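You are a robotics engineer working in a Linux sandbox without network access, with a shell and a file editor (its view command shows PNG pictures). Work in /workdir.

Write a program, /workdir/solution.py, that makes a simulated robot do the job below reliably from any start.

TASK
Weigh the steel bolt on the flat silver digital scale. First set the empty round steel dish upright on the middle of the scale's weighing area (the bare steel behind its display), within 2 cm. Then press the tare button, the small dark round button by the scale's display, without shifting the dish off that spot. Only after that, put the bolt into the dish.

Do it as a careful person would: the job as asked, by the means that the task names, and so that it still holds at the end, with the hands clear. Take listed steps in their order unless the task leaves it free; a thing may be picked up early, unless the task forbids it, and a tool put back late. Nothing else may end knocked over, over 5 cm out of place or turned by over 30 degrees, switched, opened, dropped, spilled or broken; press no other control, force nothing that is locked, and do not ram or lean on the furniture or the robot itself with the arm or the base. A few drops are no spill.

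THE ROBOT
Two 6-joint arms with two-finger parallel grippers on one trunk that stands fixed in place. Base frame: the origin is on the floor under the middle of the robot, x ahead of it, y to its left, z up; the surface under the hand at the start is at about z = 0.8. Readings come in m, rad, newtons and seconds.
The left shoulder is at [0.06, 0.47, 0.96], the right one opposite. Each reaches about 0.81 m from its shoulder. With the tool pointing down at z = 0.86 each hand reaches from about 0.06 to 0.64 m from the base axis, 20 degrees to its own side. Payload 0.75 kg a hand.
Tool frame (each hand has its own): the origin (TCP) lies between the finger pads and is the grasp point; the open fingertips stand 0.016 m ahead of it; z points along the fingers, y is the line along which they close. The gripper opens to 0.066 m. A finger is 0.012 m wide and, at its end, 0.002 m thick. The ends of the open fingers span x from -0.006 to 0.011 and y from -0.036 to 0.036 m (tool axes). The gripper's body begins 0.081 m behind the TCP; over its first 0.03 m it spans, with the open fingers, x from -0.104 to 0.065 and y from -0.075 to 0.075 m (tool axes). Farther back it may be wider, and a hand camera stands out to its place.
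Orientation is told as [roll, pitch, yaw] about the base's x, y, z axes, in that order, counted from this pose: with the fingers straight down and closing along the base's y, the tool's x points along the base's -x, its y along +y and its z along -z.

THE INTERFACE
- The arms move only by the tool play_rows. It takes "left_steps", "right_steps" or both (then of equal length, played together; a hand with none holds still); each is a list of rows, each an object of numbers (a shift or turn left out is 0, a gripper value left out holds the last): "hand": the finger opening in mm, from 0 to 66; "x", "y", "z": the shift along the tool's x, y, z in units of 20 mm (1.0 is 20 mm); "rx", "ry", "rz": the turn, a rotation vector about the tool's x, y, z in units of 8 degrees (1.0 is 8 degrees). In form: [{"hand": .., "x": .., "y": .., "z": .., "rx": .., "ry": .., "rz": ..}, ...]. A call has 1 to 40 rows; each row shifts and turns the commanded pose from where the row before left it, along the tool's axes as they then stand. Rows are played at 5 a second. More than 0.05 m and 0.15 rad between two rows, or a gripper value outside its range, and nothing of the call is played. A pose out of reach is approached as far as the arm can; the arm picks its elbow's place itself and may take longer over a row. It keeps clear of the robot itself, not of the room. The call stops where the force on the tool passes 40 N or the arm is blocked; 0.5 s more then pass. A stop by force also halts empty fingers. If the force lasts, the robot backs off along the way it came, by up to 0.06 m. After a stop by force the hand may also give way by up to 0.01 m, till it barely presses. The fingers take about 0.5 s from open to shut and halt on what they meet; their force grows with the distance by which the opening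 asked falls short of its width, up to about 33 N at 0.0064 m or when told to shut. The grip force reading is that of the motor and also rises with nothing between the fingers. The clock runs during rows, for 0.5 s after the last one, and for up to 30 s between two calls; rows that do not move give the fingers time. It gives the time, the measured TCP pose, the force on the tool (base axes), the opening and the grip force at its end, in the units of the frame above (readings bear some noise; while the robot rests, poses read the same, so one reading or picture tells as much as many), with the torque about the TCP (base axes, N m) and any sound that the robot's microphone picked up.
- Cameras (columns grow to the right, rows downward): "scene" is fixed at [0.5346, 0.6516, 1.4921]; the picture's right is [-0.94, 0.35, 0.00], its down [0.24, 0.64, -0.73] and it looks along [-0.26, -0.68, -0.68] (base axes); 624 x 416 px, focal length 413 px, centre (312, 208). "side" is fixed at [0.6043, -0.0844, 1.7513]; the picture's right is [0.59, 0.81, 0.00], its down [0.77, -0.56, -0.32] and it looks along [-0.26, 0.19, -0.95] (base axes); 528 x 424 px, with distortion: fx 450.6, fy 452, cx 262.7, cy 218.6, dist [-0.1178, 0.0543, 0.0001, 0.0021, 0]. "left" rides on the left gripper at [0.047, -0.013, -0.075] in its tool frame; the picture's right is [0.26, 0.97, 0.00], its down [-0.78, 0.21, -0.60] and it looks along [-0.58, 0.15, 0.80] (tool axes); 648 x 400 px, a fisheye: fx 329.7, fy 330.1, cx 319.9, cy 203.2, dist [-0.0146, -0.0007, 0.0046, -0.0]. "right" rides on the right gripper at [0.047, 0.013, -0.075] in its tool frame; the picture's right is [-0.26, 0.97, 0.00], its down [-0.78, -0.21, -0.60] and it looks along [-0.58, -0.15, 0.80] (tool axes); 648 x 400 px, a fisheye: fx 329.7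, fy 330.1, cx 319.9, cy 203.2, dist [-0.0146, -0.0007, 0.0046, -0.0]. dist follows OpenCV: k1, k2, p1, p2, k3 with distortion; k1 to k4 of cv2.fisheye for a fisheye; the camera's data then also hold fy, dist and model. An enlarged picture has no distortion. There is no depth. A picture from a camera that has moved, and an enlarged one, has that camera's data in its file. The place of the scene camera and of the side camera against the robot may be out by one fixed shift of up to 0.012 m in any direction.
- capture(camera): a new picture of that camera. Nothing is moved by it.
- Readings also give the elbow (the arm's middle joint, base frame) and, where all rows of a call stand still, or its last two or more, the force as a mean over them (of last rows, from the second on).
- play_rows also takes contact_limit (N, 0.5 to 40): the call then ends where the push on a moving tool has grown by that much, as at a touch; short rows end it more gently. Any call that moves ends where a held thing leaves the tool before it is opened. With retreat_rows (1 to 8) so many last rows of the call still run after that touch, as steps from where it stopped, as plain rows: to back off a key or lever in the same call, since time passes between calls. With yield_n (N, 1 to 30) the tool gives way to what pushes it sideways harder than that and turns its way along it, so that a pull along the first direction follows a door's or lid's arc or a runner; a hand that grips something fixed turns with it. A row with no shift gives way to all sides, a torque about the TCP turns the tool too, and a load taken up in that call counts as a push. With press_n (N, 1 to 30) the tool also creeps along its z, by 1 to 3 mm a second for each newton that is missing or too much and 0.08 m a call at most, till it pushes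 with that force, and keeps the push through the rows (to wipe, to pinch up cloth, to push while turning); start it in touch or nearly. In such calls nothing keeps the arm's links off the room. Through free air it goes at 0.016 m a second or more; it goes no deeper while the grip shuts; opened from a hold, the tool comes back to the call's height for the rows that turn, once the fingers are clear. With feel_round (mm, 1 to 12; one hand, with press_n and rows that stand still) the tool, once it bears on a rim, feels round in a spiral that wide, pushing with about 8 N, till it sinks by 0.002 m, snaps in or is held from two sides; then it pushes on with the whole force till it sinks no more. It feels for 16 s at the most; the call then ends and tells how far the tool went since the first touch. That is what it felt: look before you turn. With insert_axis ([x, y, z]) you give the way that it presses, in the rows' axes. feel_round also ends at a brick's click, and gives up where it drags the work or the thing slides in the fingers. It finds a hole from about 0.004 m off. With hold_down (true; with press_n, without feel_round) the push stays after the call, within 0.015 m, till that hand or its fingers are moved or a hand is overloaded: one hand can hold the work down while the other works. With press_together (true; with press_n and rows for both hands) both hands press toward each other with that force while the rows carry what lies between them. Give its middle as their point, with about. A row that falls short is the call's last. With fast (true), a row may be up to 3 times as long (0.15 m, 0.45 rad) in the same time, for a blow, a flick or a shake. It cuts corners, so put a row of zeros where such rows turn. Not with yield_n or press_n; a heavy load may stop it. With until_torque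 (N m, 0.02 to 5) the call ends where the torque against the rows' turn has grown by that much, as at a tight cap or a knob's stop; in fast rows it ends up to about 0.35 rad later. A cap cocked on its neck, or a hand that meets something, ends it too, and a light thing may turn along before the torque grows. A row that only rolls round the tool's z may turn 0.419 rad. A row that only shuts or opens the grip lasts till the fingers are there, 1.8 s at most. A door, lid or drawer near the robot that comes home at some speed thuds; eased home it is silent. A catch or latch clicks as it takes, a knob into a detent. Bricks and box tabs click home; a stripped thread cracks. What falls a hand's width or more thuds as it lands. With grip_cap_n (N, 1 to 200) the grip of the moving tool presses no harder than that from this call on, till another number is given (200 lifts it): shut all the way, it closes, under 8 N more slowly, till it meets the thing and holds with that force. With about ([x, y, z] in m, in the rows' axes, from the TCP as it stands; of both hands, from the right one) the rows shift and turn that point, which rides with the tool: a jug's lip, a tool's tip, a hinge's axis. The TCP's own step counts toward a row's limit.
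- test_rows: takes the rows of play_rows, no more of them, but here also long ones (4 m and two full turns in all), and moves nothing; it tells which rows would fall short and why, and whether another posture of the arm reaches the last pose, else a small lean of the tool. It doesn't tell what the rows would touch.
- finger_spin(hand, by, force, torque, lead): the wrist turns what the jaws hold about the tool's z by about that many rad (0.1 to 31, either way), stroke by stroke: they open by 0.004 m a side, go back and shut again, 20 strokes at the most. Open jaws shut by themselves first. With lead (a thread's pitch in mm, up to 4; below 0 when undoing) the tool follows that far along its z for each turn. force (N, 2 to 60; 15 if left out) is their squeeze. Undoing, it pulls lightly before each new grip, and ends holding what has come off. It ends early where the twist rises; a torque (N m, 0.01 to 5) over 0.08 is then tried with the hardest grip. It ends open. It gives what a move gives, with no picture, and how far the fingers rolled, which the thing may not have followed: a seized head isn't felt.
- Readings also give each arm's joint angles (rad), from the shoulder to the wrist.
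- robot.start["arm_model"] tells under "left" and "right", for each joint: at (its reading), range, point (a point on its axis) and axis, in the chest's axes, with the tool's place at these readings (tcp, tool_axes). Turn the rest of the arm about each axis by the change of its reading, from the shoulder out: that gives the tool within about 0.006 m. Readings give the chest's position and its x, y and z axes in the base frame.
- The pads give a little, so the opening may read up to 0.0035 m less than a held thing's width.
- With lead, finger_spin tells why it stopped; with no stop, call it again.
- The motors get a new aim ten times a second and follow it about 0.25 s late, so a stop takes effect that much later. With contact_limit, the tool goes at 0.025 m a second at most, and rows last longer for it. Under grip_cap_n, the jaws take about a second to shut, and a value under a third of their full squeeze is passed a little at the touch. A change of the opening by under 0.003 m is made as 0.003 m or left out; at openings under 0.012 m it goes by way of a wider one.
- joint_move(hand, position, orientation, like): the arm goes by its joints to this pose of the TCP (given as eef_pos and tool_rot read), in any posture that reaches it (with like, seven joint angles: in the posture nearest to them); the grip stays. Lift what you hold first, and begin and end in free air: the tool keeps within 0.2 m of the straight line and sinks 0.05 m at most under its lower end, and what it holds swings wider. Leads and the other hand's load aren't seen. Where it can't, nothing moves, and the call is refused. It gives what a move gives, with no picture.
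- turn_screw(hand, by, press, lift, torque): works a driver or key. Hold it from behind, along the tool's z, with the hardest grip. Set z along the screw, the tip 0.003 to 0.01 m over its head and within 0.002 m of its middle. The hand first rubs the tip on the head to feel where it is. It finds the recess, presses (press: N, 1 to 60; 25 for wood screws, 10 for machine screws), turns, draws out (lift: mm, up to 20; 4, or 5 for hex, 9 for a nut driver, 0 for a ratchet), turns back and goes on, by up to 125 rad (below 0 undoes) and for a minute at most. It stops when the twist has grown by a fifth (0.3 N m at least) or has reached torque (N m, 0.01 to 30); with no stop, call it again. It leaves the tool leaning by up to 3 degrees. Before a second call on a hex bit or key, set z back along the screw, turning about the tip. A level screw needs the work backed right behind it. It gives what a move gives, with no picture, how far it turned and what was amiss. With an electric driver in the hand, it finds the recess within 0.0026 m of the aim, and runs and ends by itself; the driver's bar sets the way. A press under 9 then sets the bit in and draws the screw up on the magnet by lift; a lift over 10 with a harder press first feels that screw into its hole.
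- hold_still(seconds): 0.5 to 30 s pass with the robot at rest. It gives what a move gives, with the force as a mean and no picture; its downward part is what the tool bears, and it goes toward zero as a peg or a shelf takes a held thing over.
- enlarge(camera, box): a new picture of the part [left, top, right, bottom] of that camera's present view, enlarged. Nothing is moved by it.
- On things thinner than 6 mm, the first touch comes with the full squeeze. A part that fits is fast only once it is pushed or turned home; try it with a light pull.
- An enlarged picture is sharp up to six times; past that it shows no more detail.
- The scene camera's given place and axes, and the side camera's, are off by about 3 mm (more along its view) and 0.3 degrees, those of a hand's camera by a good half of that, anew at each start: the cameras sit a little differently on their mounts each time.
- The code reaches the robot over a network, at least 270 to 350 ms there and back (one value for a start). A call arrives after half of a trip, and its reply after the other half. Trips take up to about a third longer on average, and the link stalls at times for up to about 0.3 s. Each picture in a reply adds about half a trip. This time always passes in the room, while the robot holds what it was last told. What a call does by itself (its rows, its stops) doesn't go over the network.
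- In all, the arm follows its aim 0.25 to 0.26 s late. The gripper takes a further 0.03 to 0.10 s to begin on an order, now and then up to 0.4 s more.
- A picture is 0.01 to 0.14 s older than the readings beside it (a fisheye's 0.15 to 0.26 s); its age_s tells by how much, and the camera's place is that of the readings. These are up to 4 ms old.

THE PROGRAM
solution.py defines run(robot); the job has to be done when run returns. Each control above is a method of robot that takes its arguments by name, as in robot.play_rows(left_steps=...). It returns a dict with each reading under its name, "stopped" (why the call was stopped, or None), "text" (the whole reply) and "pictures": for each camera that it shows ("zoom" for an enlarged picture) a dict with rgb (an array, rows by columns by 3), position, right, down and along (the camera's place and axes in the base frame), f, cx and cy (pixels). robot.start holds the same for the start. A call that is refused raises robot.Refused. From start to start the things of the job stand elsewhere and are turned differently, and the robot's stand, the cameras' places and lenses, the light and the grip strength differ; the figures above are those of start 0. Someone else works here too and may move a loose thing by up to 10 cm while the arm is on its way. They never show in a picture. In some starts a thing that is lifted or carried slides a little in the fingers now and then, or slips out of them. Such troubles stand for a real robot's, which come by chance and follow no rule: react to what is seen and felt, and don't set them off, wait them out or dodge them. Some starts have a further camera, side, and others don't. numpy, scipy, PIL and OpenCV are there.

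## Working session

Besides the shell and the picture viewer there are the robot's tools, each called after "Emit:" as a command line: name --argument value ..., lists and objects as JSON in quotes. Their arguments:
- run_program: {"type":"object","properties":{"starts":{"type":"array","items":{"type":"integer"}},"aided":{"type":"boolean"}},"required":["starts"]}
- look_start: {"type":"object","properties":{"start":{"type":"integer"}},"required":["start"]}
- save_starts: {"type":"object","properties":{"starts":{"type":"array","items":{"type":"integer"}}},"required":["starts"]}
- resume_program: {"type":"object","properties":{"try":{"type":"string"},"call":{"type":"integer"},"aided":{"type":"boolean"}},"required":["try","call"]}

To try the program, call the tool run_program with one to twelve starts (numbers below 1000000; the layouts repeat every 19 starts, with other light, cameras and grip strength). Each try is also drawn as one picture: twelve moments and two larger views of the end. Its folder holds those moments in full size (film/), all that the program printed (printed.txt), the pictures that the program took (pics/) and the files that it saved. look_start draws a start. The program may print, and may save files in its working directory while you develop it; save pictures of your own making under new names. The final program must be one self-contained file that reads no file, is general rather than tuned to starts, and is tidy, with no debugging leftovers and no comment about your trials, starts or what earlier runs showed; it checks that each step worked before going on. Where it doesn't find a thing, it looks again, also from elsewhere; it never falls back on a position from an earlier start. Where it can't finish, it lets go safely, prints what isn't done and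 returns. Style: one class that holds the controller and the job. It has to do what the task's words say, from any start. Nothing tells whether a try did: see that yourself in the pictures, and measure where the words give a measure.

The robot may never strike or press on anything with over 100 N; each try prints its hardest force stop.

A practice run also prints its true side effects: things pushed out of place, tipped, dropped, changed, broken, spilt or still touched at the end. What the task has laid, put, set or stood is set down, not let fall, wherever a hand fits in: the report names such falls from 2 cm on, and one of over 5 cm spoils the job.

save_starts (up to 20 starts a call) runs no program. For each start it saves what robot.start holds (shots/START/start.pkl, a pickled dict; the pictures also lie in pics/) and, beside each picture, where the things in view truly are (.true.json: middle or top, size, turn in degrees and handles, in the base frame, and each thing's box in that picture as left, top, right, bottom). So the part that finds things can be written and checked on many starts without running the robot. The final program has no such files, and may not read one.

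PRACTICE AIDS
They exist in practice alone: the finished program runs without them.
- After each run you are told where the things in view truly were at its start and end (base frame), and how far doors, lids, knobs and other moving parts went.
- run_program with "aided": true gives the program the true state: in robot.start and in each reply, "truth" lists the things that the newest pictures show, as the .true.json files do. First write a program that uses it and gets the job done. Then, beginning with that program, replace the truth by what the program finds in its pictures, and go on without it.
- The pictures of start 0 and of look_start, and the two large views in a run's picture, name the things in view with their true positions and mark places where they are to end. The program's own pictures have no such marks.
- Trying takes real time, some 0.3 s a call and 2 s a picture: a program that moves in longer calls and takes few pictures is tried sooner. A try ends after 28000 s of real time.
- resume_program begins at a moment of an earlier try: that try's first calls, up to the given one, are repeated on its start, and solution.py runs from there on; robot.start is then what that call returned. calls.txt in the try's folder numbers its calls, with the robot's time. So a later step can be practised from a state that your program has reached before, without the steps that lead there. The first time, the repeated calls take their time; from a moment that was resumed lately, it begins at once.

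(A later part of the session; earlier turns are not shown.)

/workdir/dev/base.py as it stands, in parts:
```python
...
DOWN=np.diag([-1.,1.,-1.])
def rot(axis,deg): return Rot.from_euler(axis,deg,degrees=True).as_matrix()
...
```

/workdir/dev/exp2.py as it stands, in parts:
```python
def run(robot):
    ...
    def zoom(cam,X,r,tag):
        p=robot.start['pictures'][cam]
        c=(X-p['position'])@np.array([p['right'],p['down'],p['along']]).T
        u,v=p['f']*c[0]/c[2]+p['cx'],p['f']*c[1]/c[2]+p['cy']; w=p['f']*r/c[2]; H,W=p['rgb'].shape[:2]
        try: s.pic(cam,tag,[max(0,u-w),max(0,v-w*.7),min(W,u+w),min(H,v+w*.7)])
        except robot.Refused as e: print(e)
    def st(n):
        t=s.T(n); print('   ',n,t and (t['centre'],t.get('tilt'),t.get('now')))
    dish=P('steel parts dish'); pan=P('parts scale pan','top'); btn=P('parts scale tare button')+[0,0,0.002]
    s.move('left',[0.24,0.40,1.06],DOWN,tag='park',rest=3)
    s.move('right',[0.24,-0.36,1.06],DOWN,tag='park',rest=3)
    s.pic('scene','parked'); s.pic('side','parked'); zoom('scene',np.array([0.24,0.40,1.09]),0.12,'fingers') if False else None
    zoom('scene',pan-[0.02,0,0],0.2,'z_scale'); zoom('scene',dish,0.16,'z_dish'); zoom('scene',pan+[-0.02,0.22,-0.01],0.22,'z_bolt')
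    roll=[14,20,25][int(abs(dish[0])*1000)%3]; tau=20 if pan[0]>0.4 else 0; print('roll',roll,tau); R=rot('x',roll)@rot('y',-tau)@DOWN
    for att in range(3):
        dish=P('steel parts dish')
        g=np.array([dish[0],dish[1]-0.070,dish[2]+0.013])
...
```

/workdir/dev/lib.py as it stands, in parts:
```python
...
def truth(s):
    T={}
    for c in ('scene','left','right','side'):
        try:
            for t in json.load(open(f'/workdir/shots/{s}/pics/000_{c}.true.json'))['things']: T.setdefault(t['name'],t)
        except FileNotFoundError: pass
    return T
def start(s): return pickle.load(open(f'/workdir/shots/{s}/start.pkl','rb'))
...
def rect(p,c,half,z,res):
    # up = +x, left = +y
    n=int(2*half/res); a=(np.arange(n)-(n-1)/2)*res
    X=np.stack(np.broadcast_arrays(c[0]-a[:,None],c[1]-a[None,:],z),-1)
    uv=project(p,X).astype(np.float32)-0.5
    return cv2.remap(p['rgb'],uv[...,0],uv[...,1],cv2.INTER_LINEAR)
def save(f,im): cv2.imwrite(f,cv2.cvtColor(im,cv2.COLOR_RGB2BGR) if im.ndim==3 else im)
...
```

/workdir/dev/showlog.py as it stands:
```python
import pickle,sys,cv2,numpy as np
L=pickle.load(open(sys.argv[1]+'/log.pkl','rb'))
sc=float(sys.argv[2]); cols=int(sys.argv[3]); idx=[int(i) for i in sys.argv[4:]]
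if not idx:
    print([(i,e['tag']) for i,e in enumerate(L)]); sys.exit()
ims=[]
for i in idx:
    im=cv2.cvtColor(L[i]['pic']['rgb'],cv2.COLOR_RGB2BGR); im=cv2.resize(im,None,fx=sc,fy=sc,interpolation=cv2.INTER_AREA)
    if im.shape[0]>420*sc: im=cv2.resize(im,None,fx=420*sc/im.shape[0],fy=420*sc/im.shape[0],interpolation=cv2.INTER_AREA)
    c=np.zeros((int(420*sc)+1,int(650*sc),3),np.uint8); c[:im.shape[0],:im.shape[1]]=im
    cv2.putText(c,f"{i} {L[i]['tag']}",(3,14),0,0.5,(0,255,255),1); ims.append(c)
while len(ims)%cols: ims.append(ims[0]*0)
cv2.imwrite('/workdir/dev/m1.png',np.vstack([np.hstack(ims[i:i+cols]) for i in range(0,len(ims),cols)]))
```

```bash
cd /workdir
for s in 1 5 8 13 16 18; do echo "== $s"; grep -v '^$' runs/005_start$s/printed.txt | sed -n '3,/^up/p' | sed "s/None \[\]//; s/  */ /g; s/rlag=[^]]*]//; s/ t=[0-9.]*//; s/steel parts //; s/ g=.*//" | grep -v -e '^pre ' -e '^up' -e '^down'| cut -c1-120; done; python3 - <<'E'
import pickle
L=pickle.load(open('/workdir/runs/005_start16/log.pkl','rb'))
for e in L[:16]: print(e['tag'],[(t['centre'],t['yaw']) for t in e['truth'] if t['name']=='parts scale'],end='; ')
E
```

```text
== 1
roll 14 20
pre2 p=[ 0.3995 -0.2806 0.8786] lag=[-4.1 0.3 0.8]  F=[-11.9, -4.9, 2.7] op=0.0449
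 dish ([0.42, -0.2, 0.821], 0, None)
grip p=[ 0.421 -0.2695 0.8356] lag=[1. 0.5 4.6]  F=[-4.9, -1.7, 3.6] op=0.005
 dish ([0.418, -0.196, 0.823], 3, None)
lift p=[ 0.4141 -0.2728 0.8811] lag=[ -5.9 -2.8 -14.9]  F=[-1.4, -1.5, -14.6] op=0.0025
 dish ([0.4, -0.205, 0.858], 11, None)
carry p=[ 0.4549 -0.0233 0.8851] lag=[-1.1 -3.3 -2.9]  F=[-15.6, -20.8, -3.2] op=0.0025
 dish ([0.442, 0.047, 0.864], 12, None)
lower p=[ 0.457 -0.0211 0.8653] lag=[ 1. -1.1 8.3]  F=[3.1, 2.5, 6.1] op=0.0025
lower p=[ 0.4593 -0.021 0.8604] lag=[ 3.3 -1. 11.4]  F=[0.3, -1.8, 8.9] op=0.0027
lower p=[ 0.4617 -0.0215 0.8552] lag=[ 5.7 -1.5 14.2]  F=[5.6, 1.7, 10.6] op=0.0031
 dish ([0.445, 0.05, 0.842], 4, None)
grip p=[ 0.4577 -0.02 0.8493] lag=[1.7 0. 8.3]  F=[3.9, 3.3, 5.5] op=0.0351
== 5
roll 20 20
pre2 p=[ 0.4346 -0.365 0.8779] lag=[-3. 2.4 1.5]  F=[-11.0, -0.8, 3.7] op=0.0451
moved
pre2 p=[ 0.4034 -0.3104 0.8705] lag=[-0.2 1. -5.9]  F=[13.1, 3.3, -5.2] op=0.0451
 dish ([0.42, -0.226, 0.821], 0, None)
grip p=[ 0.4187 -0.2962 0.8341] lag=[-1.3 -0.2 3.1]  F=[-10.3, -5.1, 4.1] op=0.0038
 dish ([0.42, -0.225, 0.821], 0, None)
lift p=[ 0.415 -0.2967 0.881 ] lag=[ -5. -0.7 -15. ]  F=[0.3, 2.2, -13.8] op=0.0038
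 dish ([0.415, -0.227, 0.866], 2, None)
carry p=[ 0.5314 -0.0729 0.8845] lag=[-0.6 -2.9 -3.5]  F=[-16.6, -14.5, -2.2] op=0.0041
 dish ([0.533, -0.007, 0.868], 3, None)
lower p=[ 0.5339 -0.0716 0.8587] lag=[ 1.9 -1.6 1.7]  F=[1.5, 2.2, 3.0] op=0.0041
lower p=[ 0.534 -0.0713 0.8526] lag=[ 2. -1.3 3.6]  F=[1.8, 2.1, 3.8] op=0.0038
lower p=[ 0.5354 -0.0704 0.8517] lag=[ 3.4 -0.4 10.7]  F=[-0.6, -0.6, 10.9] op=0.0038
 dish ([0.537, -0.004, 0.839], 1, None)
grip p=[ 0.5351 -0.0707 0.8479] lag=[ 3.1 -0.7 6.9]  F=[0.2, 0.7, 5.4] op=0.0348
== 8
roll 25 20
pre2 p=[ 0.3902 -0.264 0.8792] lag=[-3.4 2.1 4.3]  F=[-10.4, -2.0, 4.0] op=0.0451
moved
pre2 p=[ 0.3831 -0.3449 0.8699] lag=[-0.5 3.2 -5. ]  F=[12.5, 4.6, -5.8] op=0.0451
 dish ([0.4, -0.259, 0.821], 0, None)
grip p=[ 0.3985 -0.3273 0.8338] lag=[-1.5 1.7 2.8]  F=[-7.0, -3.3, 0.6] op=0.0026
 dish ([0.396, -0.259, 0.826], 5, None)
lift p=[ 0.3939 -0.329 0.8849] lag=[ -6.1 0. -11.1]  F=[0.6, 2.1, -14.1] op=0.0026
 dish ([0.392, -0.26, 0.877], 4, None)
carry p=[0.4254 0.0243 0.8856] lag=[-1.6 -5.7 -2.4]  F=[-12.3, -19.8, -2.4] op=0.0026
 dish ([0.422, 0.098, 0.878], 5, None)
lower p=[0.4278 0.0286 0.8612] lag=[ 0.8 -1.4 4.2]  F=[1.4, 2.1, 2.3] op=0.0026
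lower p=[0.4274 0.0279 0.8525] lag=[ 0.4 -2.1 3.5]  F=[-0.6, -0.4, 3.9] op=0.0026
lower p=[0.4281 0.0291 0.8492] lag=[ 1.1 -0.9 8.2]  F=[1.1, 0.3, 7.0] op=0.0026
 dish ([0.424, 0.102, 0.843], 6, None)
grip p=[0.4283 0.0282 0.8488] lag=[ 1.3 -1.8 7.8]  F=[-6.7, -10.2, -0.5] op=0.0355
== 13
roll 14 0
pre2 p=[ 0.2914 -0.3072 0.8856] lag=[0.4 3.4 5. ]  F=[0.9, 2.5, 6.9] op=0.045
moved
pre2 p=[ 0.3347 -0.3503 0.8818] lag=[-3.3 2.3 1.2]  F=[-11.9, -2.2, -0.7] op=0.045
 dish ([0.338, -0.271, 0.821], 0, None)
grip p=[ 0.3406 -0.3379 0.8364] lag=[2.6 3.1 5.4]  F=[-0.3, 0.3, 7.9] op=0.0032
 dish ([0.337, -0.269, 0.821], 1, None)
lift p=[ 0.3316 -0.3414 0.886 ] lag=[ -6.4 -0.4 -10. ]  F=[-0.1, 1.3, -13.3] op=0.0023
 dish ([0.327, -0.276, 0.862], 9, None)
carry p=[0.3205 0.0262 0.8864] lag=[-0.5 -3.8 -1.6]  F=[-12.0, -22.4, -4.4] op=0.0023
 dish ([0.318, 0.097, 0.863], 8, None)
lower p=[0.3229 0.0294 0.8643] lag=[ 1.9 -0.6 7.3]  F=[1.7, 3.2, 6.5] op=0.0023
lower p=[0.3238 0.0309 0.8613] lag=[ 2.8 0.9 12.3]  F=[2.8, 0.8, 8.6] op=0.0025
lower p=[0.3253 0.0305 0.8547] lag=[ 4.3 0.5 13.7]  F=[2.7, 2.3, 9.7] op=0.003
 dish ([0.322, 0.103, 0.839], 1, None)
grip p=[0.323 0.0303 0.8481] lag=[2. 0.3 7.1]  F=[2.7, 3.2, 5.6] op=0.035
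== 16
roll 20 20
pre2 p=[ 0.4668 -0.3522 0.879 ] lag=[-3.8 2.2 2.6]  F=[-11.9, -1.4, 3.3] op=0.045
 dish ([0.487, -0.269, 0.821], 0, None)
grip p=[ 0.4851 -0.3391 0.8336] lag=[-1.9 -0.1 2.6]  F=[-4.5, -3.1, 2.0] op=0.0025
 dish ([0.484, -0.268, 0.823], 2, None)
lift p=[ 0.4804 -0.3399 0.8776] lag=[ -6.6 -0.9 -18.4]  F=[0.0, -0.4, -14.5] op=0.0024
 dish ([0.478, -0.27, 0.866], 2, None)
carry p=[ 0.4396 -0.0236 0.8872] lag=[-0.4 -3.6 -0.8]  F=[-12.9, -17.3, -3.2] op=0.0025
 dish ([0.442, 0.038, 0.869], 2, None)
lower p=[ 0.4421 -0.0201 0.8613] lag=[ 2.1 -0.1 4.3]  F=[2.3, 1.9, 3.4] op=0.0025
lower p=[ 0.4427 -0.0193 0.8563] lag=[2.7 0.7 7.3]  F=[2.0, 1.2, 5.6] op=0.0024
lower p=[ 0.4436 -0.019 0.8546] lag=[ 3.6 1. 13.6]  F=[0.2, -1.2, 10.3] op=0.0024
 dish ([0.445, 0.042, 0.839], 0, None)
grip p=[ 0.4437 -0.0185 0.8505] lag=[3.7 1.5 9.5]  F=[1.8, 1.9, 5.2] op=0.0354
== 18
roll 20 0
pre2 p=[ 0.3238 -0.2537 0.8865] lag=[1.8 2.7 7.4]  F=[1.3, 1.8, 6.9] op=0.0448
moved
pre2 p=[ 0.3136 -0.3502 0.8766] lag=[ 0.6 2.2 -2.5]  F=[10.6, 2.3, -6.3] op=0.0448
 dish ([0.313, -0.266, 0.821], 0, None)
grip p=[ 0.3147 -0.3336 0.8354] lag=[1.7 2.4 4.4]  F=[1.5, -0.3, 3.6] op=0.0024
 dish ([0.317, -0.26, 0.824], 2, None)
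lift p=[ 0.3069 -0.3359 0.8875] lag=[-6.1 0.1 -8.5]  F=[-0.1, 1.6, -13.6] op=0.0024
 dish ([0.307, -0.264, 0.876], 3, None)
carry p=[0.3207 0.0274 0.8867] lag=[ 0.7 -2.6 -1.3]  F=[-11.8, -19.7, -4.9] op=0.0024
 dish ([0.32, 0.096, 0.874], 2, None)
lower p=[0.3223 0.0303 0.8614] lag=[2.3 0.3 4.4]  F=[2.7, 4.6, 3.7] op=0.0024
lower p=[0.3227 0.0313 0.8529] lag=[2.7 1.3 3.9]  F=[2.2, 3.1, 3.0] op=0.0024
lower p=[0.3235 0.0323 0.8509] lag=[3.5 2.3 9.9]  F=[1.0, 0.7, 8.4] op=0.0024
 dish ([0.323, 0.102, 0.84], 2, None)
grip p=[0.3224 0.0326 0.849 ] lag=[2.4 2.6 8. ]  F=[2.4, 3.7, 5.8] op=0.0352
parked []; parked []; z_scale []; z_dish []; z_bolt []; dish_pre []; dish_pre2 []; dish_grip []; dish_lift []; dish_over [([0.422, 0.05, 0.809], -90.0)]; held [([0.422, 0.05, 0.809], -90.0)]; dish_up [([0.422, 0.05, 0.809], -90.0)]; check [([0.422, 0.05, 0.809], -90.0)]; checkz [([0.422, 0.05, 0.809], -90.0)]; btn_hi [([0.422, 0.05, 0.809], -90.0)]; btn_lo [([0.422, 0.05, 0.809], -90.0)]; 
```

```bash
cd /workdir; python3 - <<'E'
import pickle
L=pickle.load(open('/workdir/runs/005_start16/log.pkl','rb'))
for i,e in enumerate(L[14:],14): print(i,e['tag'],[(t['name'][-6:],t['centre'],t.get('yaw')) for t in e['truth'] if t['name'] in('parts scale','steel parts dish','parts scale tare button')])
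E
grep -e '^btn' -e '^press' runs/005_start16/printed.txt | cut -c1-170;  python3 dev/showlog.py runs/005_start16 0.75 4 12 13 15 16 17 19 21 23
```

```text
14 btn_hi [('s dish', [0.445, 0.042, 0.839], -3.0), ('button', [0.336, -0.005, 0.819], None), (' scale', [0.422, 0.05, 0.809], -90.0)]
15 btn_lo [('s dish', [0.445, 0.042, 0.839], -3.0), ('button', [0.336, -0.005, 0.819], None), (' scale', [0.422, 0.05, 0.809], -90.0)]
16 btn_after [('s dish', [0.44, 0.039, 0.856], -2.0), ('button', [0.331, -0.013, 0.856], None), (' scale', [0.414, 0.041, 0.828], -88.0)]
17 bolt_far [('s dish', [0.423, 0.041, 0.839], -10.0), ('button', [0.311, 0.005, 0.819], None), (' scale', [0.402, 0.051, 0.809], -96.0)]
18 bolt_hi [('s dish', [0.423, 0.041, 0.839], -10.0), ('button', [0.311, 0.005, 0.819], None), (' scale', [0.402, 0.051, 0.809], -96.0)]
19 bolt_hiz [('s dish', [0.423, 0.041, 0.839], -10.0), ('button', [0.311, 0.005, 0.819], None), (' scale', [0.402, 0.051, 0.809], -96.0)]
20 fingers [('s dish', [0.423, 0.041, 0.839], -10.0), ('button', [0.311, 0.005, 0.819], None), (' scale', [0.402, 0.051, 0.809], -96.0)]
21 bolt_lo [('s dish', [0.423, 0.041, 0.839], -10.0), ('button', [0.311, 0.005, 0.819], None), (' scale', [0.402, 0.051, 0.809], -96.0)]
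22 bolt_grip [('s dish', [0.423, 0.041, 0.839], -10.0), ('button', [0.311, 0.005, 0.819], None), (' scale', [0.402, 0.051, 0.809], -96.0)]
23 bolt_over [('s dish', [0.423, 0.041, 0.839], -10.0), ('button', [0.311, 0.005, 0.819], None), (' scale', [0.402, 0.051, 0.809], -96.0)]
24 end_over [('s dish', [0.424, 0.037, 0.839], -11.0), ('button', [0.311, 0.005, 0.819], None), (' scale', [0.402, 0.051, 0.809], -96.0)]
25 end_check [('s dish', [0.424, 0.037, 0.839], -11.0), ('button', [0.311, 0.005, 0.819], None), (' scale', [0.402, 0.051, 0.809], -96.0)]
26 z_end [('s dish', [0.424, 0.037, 0.839], -11.0), ('button', [0.311, 0.005, 0.819], None)]
btn        t=39.7 p=[ 0.3069 -0.0216  0.9849] lag=[ 0.9 -1.6  3.9] rlag=[-0.  -0.2 -0.2] F=[-8.8, -19.2, -6.4] op=0.066 g=0.0 None []
btn        t=42.7 p=[ 0.3362 -0.0059  0.9072] lag=[ 0.2 -0.9  6.2] rlag=[-0.1 -0.3 -0.2] F=[-7.1, -10.5, 2.4] op=0.0 g=25.3 None []
btn        t=45.0 p=[ 0.3378 -0.0039  0.8632] lag=[1.8 1.1 7.2] rlag=[ 0.3 -0.6  0.2] F=[0.4, 0.7, 4.1] op=0.0 g=25.8 None []
press      t=48.2 p=[ 0.3391 -0.002   0.836 ] lag=[ 3.1  3.  18. ] rlag=[ 0.7 -0.9  0.2] F=[2.7, 5.4, 20.4] op=0.0 g=25.5 None ['heard: click']
btn        t=50.4 p=[ 0.3354 -0.0103  0.8739] lag=[ -0.6  -5.3 -27.1] rlag=[-2.9  1.  -0.1] F=[1.5, 2.8, -13.9] op=0.0 g=26.0 None []
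```

View /workdir/dev/m1.png

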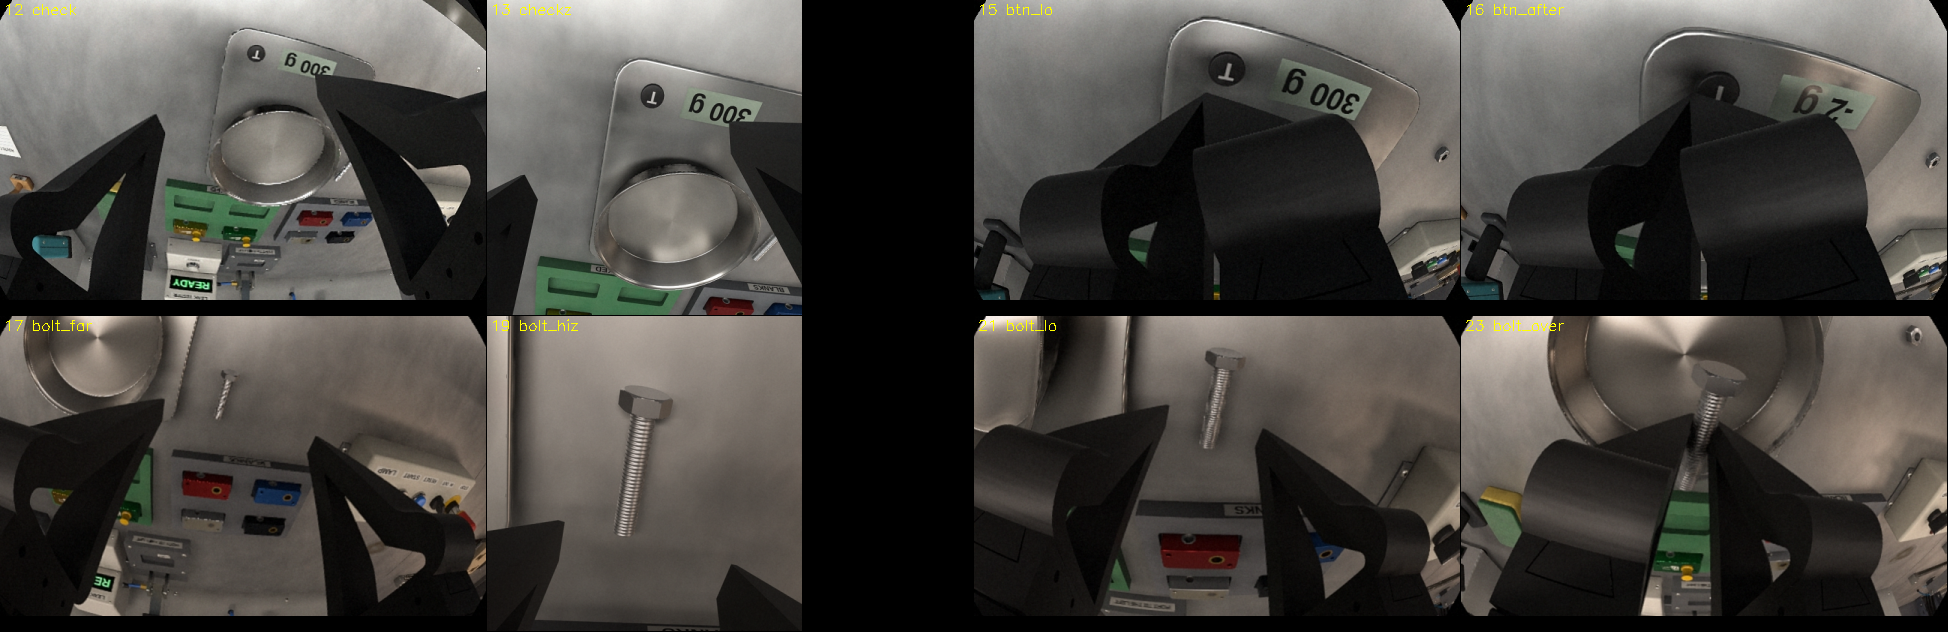

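```bash
cd /workdir; ls runs/005_start16/film; python3 - <<'E'
import pickle,cv2,numpy as np
ims=[]
for s in (16,1,5,8,13,18):
    L=pickle.load(open(f'/workdir/runs/005_start{s}/log.pkl','rb'))
    row=[]
    for tag in ('btn_lo','btn_after'):
        e=[e for e in L if e['tag']==tag][0]
        im=e['pic']['rgb'][40:200,220:420].astype(float)
        im=(255*(im/im.max())**0.55).astype(np.uint8)
        row.append(cv2.resize(im,None,fx=1.5,fy=1.5))
    ims.append(np.vstack(row))
cv2.imwrite('dev/m1.png',np.hstack(ims)[...,::-1])
E
grep -h -e '^press' runs/005_start*/printed.txt | cut -c1-150
```

```text
00_0s.png
01_7s.png
02_14s.png
03_26s.png
04_32s.png
05_45s.png
06_50s.png
07_64s.png
08_70s.png
09_82s.png
10_88s.png
11_99s.png
press      t=50.8 p=[ 0.3534 -0.0038  0.8341] lag=[ 1.4  1.2 16.1] rlag=[ 0.7 -0.6  0.1] F=[4.6, 7.5, 18.1] op=0.0 g=24.6 None ['heard: click']
press      t=51.7 p=[0.2179 0.0467 0.8356] lag=[ 0.9  1.7 17.6] rlag=[ 0.9 -0.5  0.1] F=[-0.3, 3.3, 21.8] op=0.0 g=25.6 None ['heard: click']
press      t=48.2 p=[ 0.3391 -0.002   0.836 ] lag=[ 3.1  3.  18. ] rlag=[ 0.7 -0.9  0.2] F=[2.7, 5.4, 20.4] op=0.0 g=25.5 None ['heard: click']
press      t=53.4 p=[0.2182 0.0489 0.8313] lag=[ 2.2  3.9 13.3] rlag=[ 0.6 -0.8  0. ] F=[1.2, 5.8, 16.5] op=0.0 g=25.9 None ['heard: click']
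press      t=50.7 p=[ 0.4319 -0.0525  0.8337] lag=[ 3.9  2.5 15.7] rlag=[ 0.9 -0.6  0.3] F=[-0.8, -1.3, 13.4] op=0.0 g=24.1 None ['heard: click']
press      t=53.6 p=[0.3233 0.0472 0.8365] lag=[ 0.3  2.2 18.5] rlag=[ 0.8 -0.4  0.4] F=[1.9, 6.0, 18.4] op=0.0 g=23.0 None ['heard: click']
```

View /workdir/dev/m1.png

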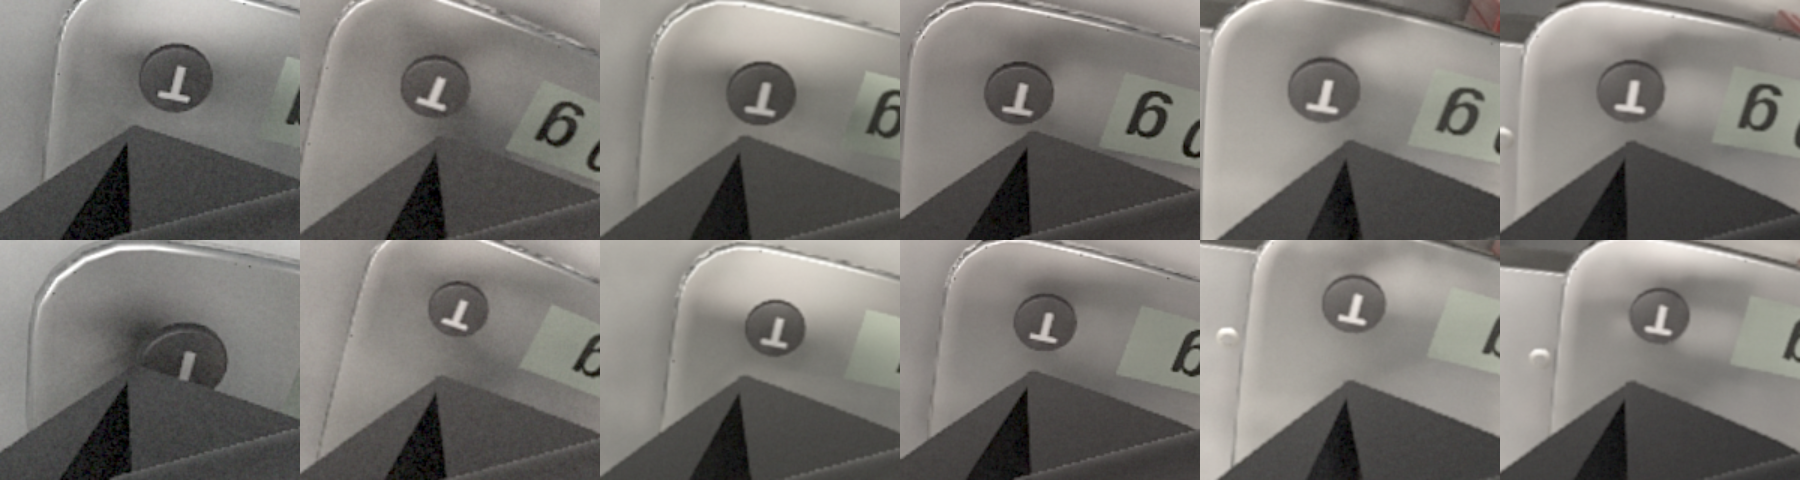

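```bash
cd /workdir
cd dev; cat >> lib.py <<'E'
import glob
def items(tags=None,runs='/workdir/runs/*/log.pkl',shots=True):
    """yield name,tag,cam,pic,truthdict,now"""
    if shots:
        for s in sorted(int(p.split('/')[-1]) for p in glob.glob('/workdir/shots/*')):
            d=start(s); T=truth(s)
            for c,p in d['pictures'].items():
                if tags is None or c in tags: yield f's{s}',c,c,p,T,d
    for f in sorted(glob.glob(runs)):
        T={}
        for e in pickle.load(open(f,'rb')):
            T=dict(T); T.update({t['name']:t for t in e['truth'] or []})
            if tags is None or e['tag'] in tags: yield f.split('/')[-2].replace('_start','_'),e['tag'],e['cam'],e['pic'],T,e['now']
def tile(ims,cols,f='/workdir/dev/m1.png'):
    ims=list(ims)
    while len(ims)%cols: ims.append(ims[0]*0)
    save(f,np.vstack([np.hstack(ims[i:i+cols]) for i in range(0,len(ims),cols)]))
def label(im,t,y=11):
    im=np.ascontiguousarray(im); cv2.putText(im,t,(2,y),0,0.38,(255,255,0),1); return im
E
cat > t2.py <<'E'
from lib import *
ims=[]
for tags in (['scene'],['left'],['z_bolt'],['bolt_far'],['bolt_hi'],['bolt_hiz'],['bolt_lo'],['end_check']):
    k=0
    for n,tag,cam,p,T,now in items(tags,shots=tags[0] in('scene','left')):
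        if 'bolt' not in T: continue
        b=T['bolt']['centre']
        ims.append(label(rect(p,b,0.055,b[2],0.0006),f'{n} {tag}')); k+=1
        if k==10:break
    while len(ims)%10: ims.append(ims[0]*0)
tile(ims,10)
E
python3 t2.py
```

```text
(no output)
```

View /workdir/dev/m1.png

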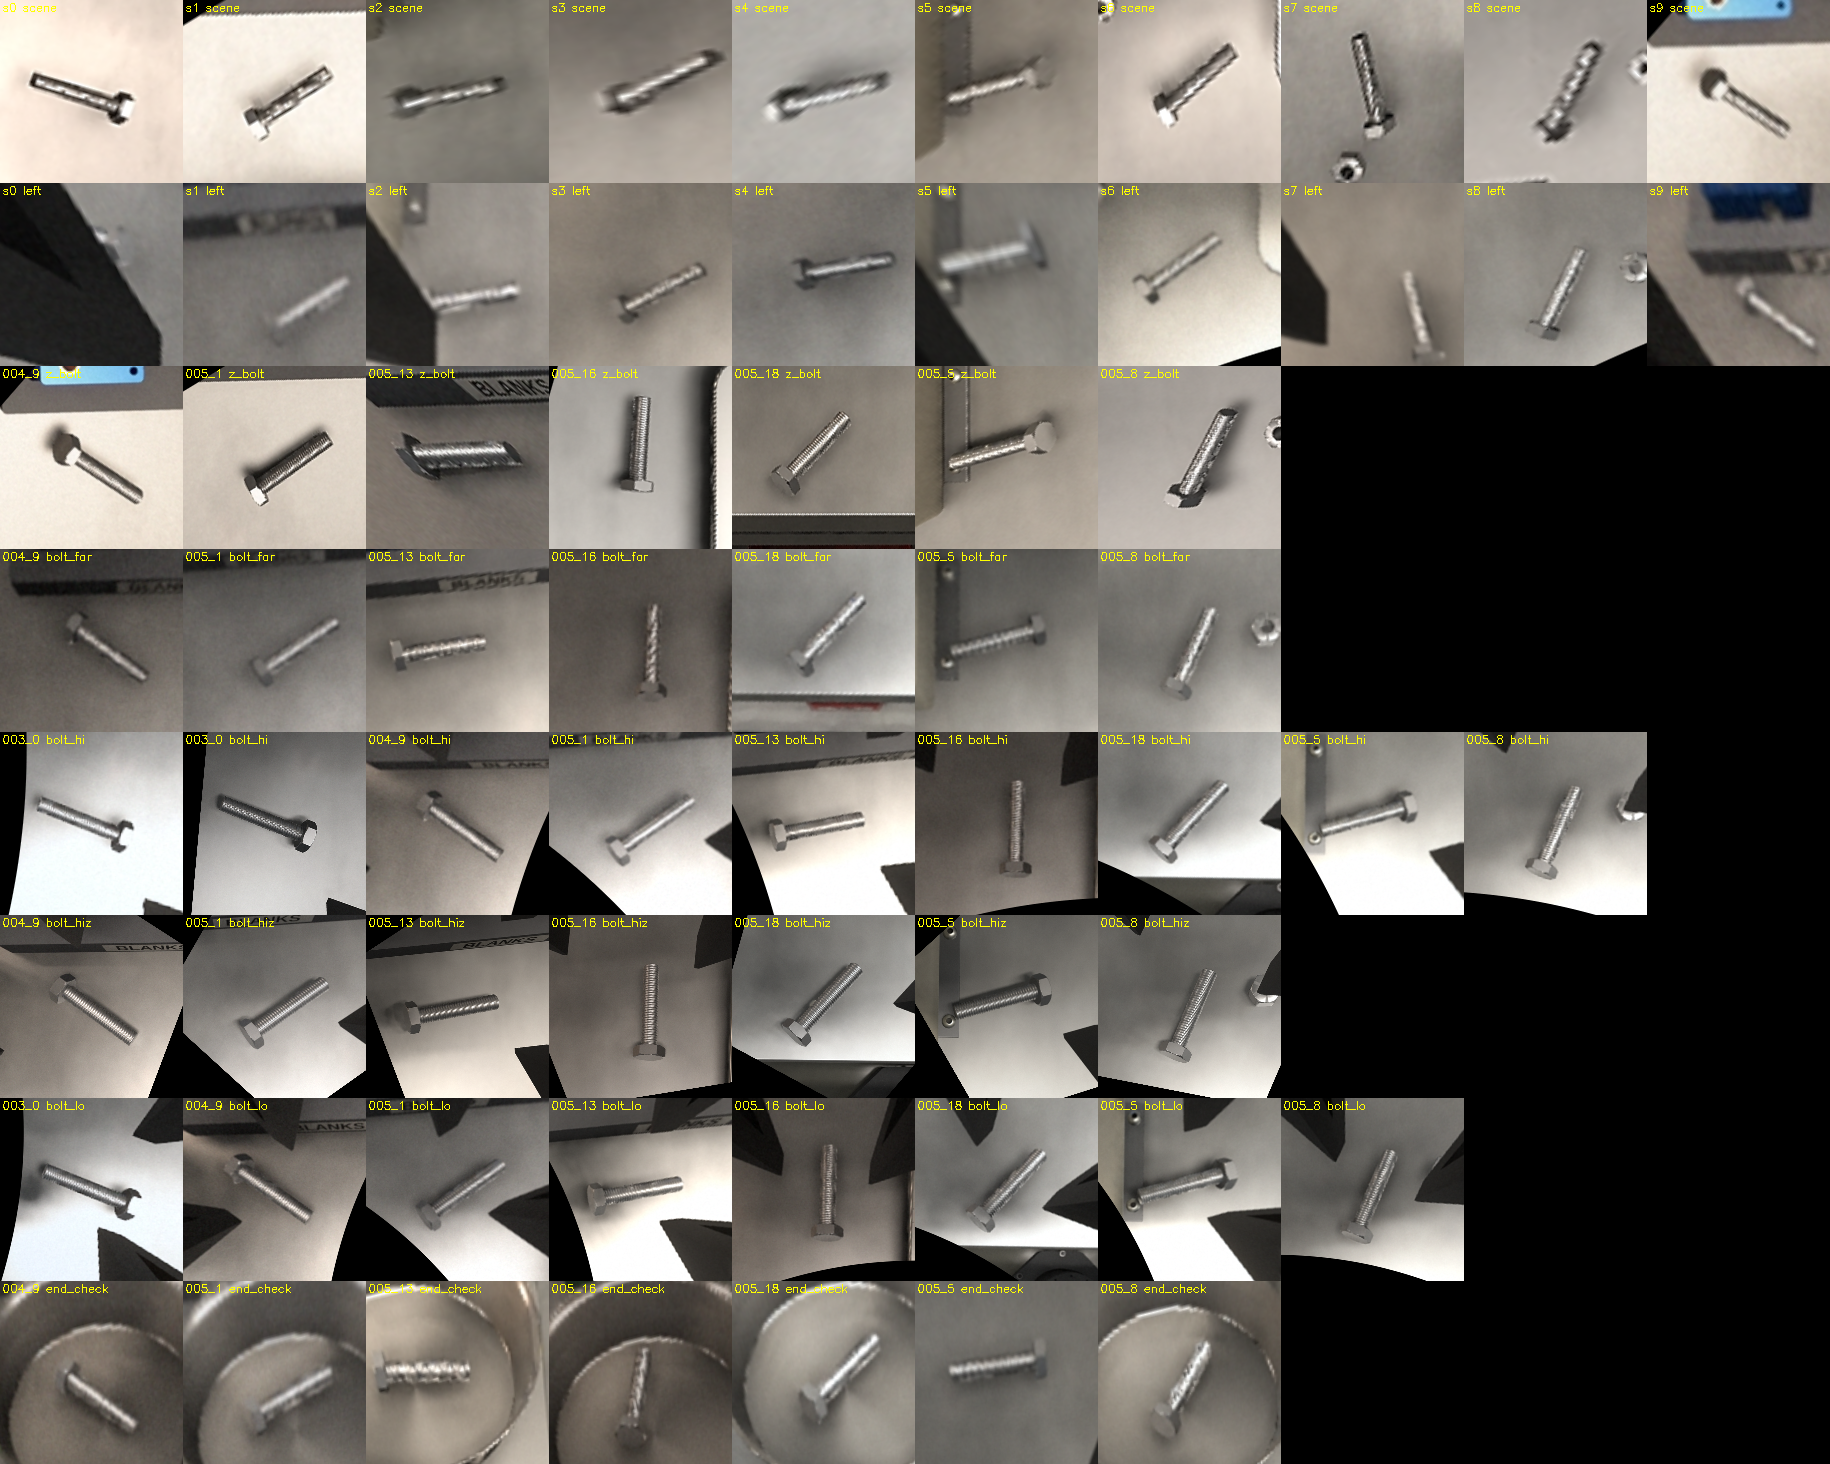

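```bash
cd /workdir/dev; cat > t3.py <<'E'
from lib import *
ims=[];ims2=[];ims3=[]
for n,tag,cam,p,T,now in items(['bolt_hiz','bolt_lo'],shots=False):
    b=T['bolt']['centre']; res=0.00025
    im=rect(p,b,0.05,b[2],res); L=np.log(im.astype(np.float32).mean(2)+15)
    F=np.fft.fftshift(np.abs(np.fft.fft2((L-cv2.GaussianBlur(L,(0,0),3))*np.outer(np.hanning(400),np.hanning(400)))))
    F=cv2.GaussianBlur(F,(0,0),1.5); f=np.hypot(*np.meshgrid(np.arange(400)-200,np.arange(400)-200))/100
    k=np.unravel_index(np.argmax(F*(f>0.45)),F.shape); print(n,tag,round(1/f[k],2),end=' | ')
    band=cv2.GaussianBlur(L,(0,0),0.8)-cv2.GaussianBlur(L,(0,0),1.8)
    e=np.sqrt(cv2.GaussianBlur(band**2,(0,0),2.0))
    e2=cv2.morphologyEx(e,cv2.MORPH_OPEN,cv2.getStructuringElement(cv2.MORPH_ELLIPSE,(19,19)))
    g=lambda a:cv2.resize(np.dstack([np.clip(a,0,255).astype(np.uint8)]*3),(230,230),interpolation=cv2.INTER_AREA)
    ims.append(np.vstack([label(cv2.resize(im,(230,230),interpolation=cv2.INTER_AREA),n+tag),g(e*5000),g(e2*5000)]))
tile(ims,8)
E
python3 t3.py
```

```text
003_0 bolt_lo 2.06 | 004_9 bolt_hiz 1.49 | 004_9 bolt_lo 1.5 | 005_1 bolt_hiz 1.5 | 005_1 bolt_lo 2.18 | 005_13 bolt_hiz 0.73 | 005_13 bolt_lo 2.01 | 005_16 bolt_hiz 1.47 | 005_16 bolt_lo 1.47 | 005_18 bolt_hiz 1.5 | 005_18 bolt_lo 2.21 | 005_5 bolt_hiz 1.5 | 005_5 bolt_lo 2.19 | 005_8 bolt_hiz 1.47 | 005_8 bolt_lo 2.19 | 
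```

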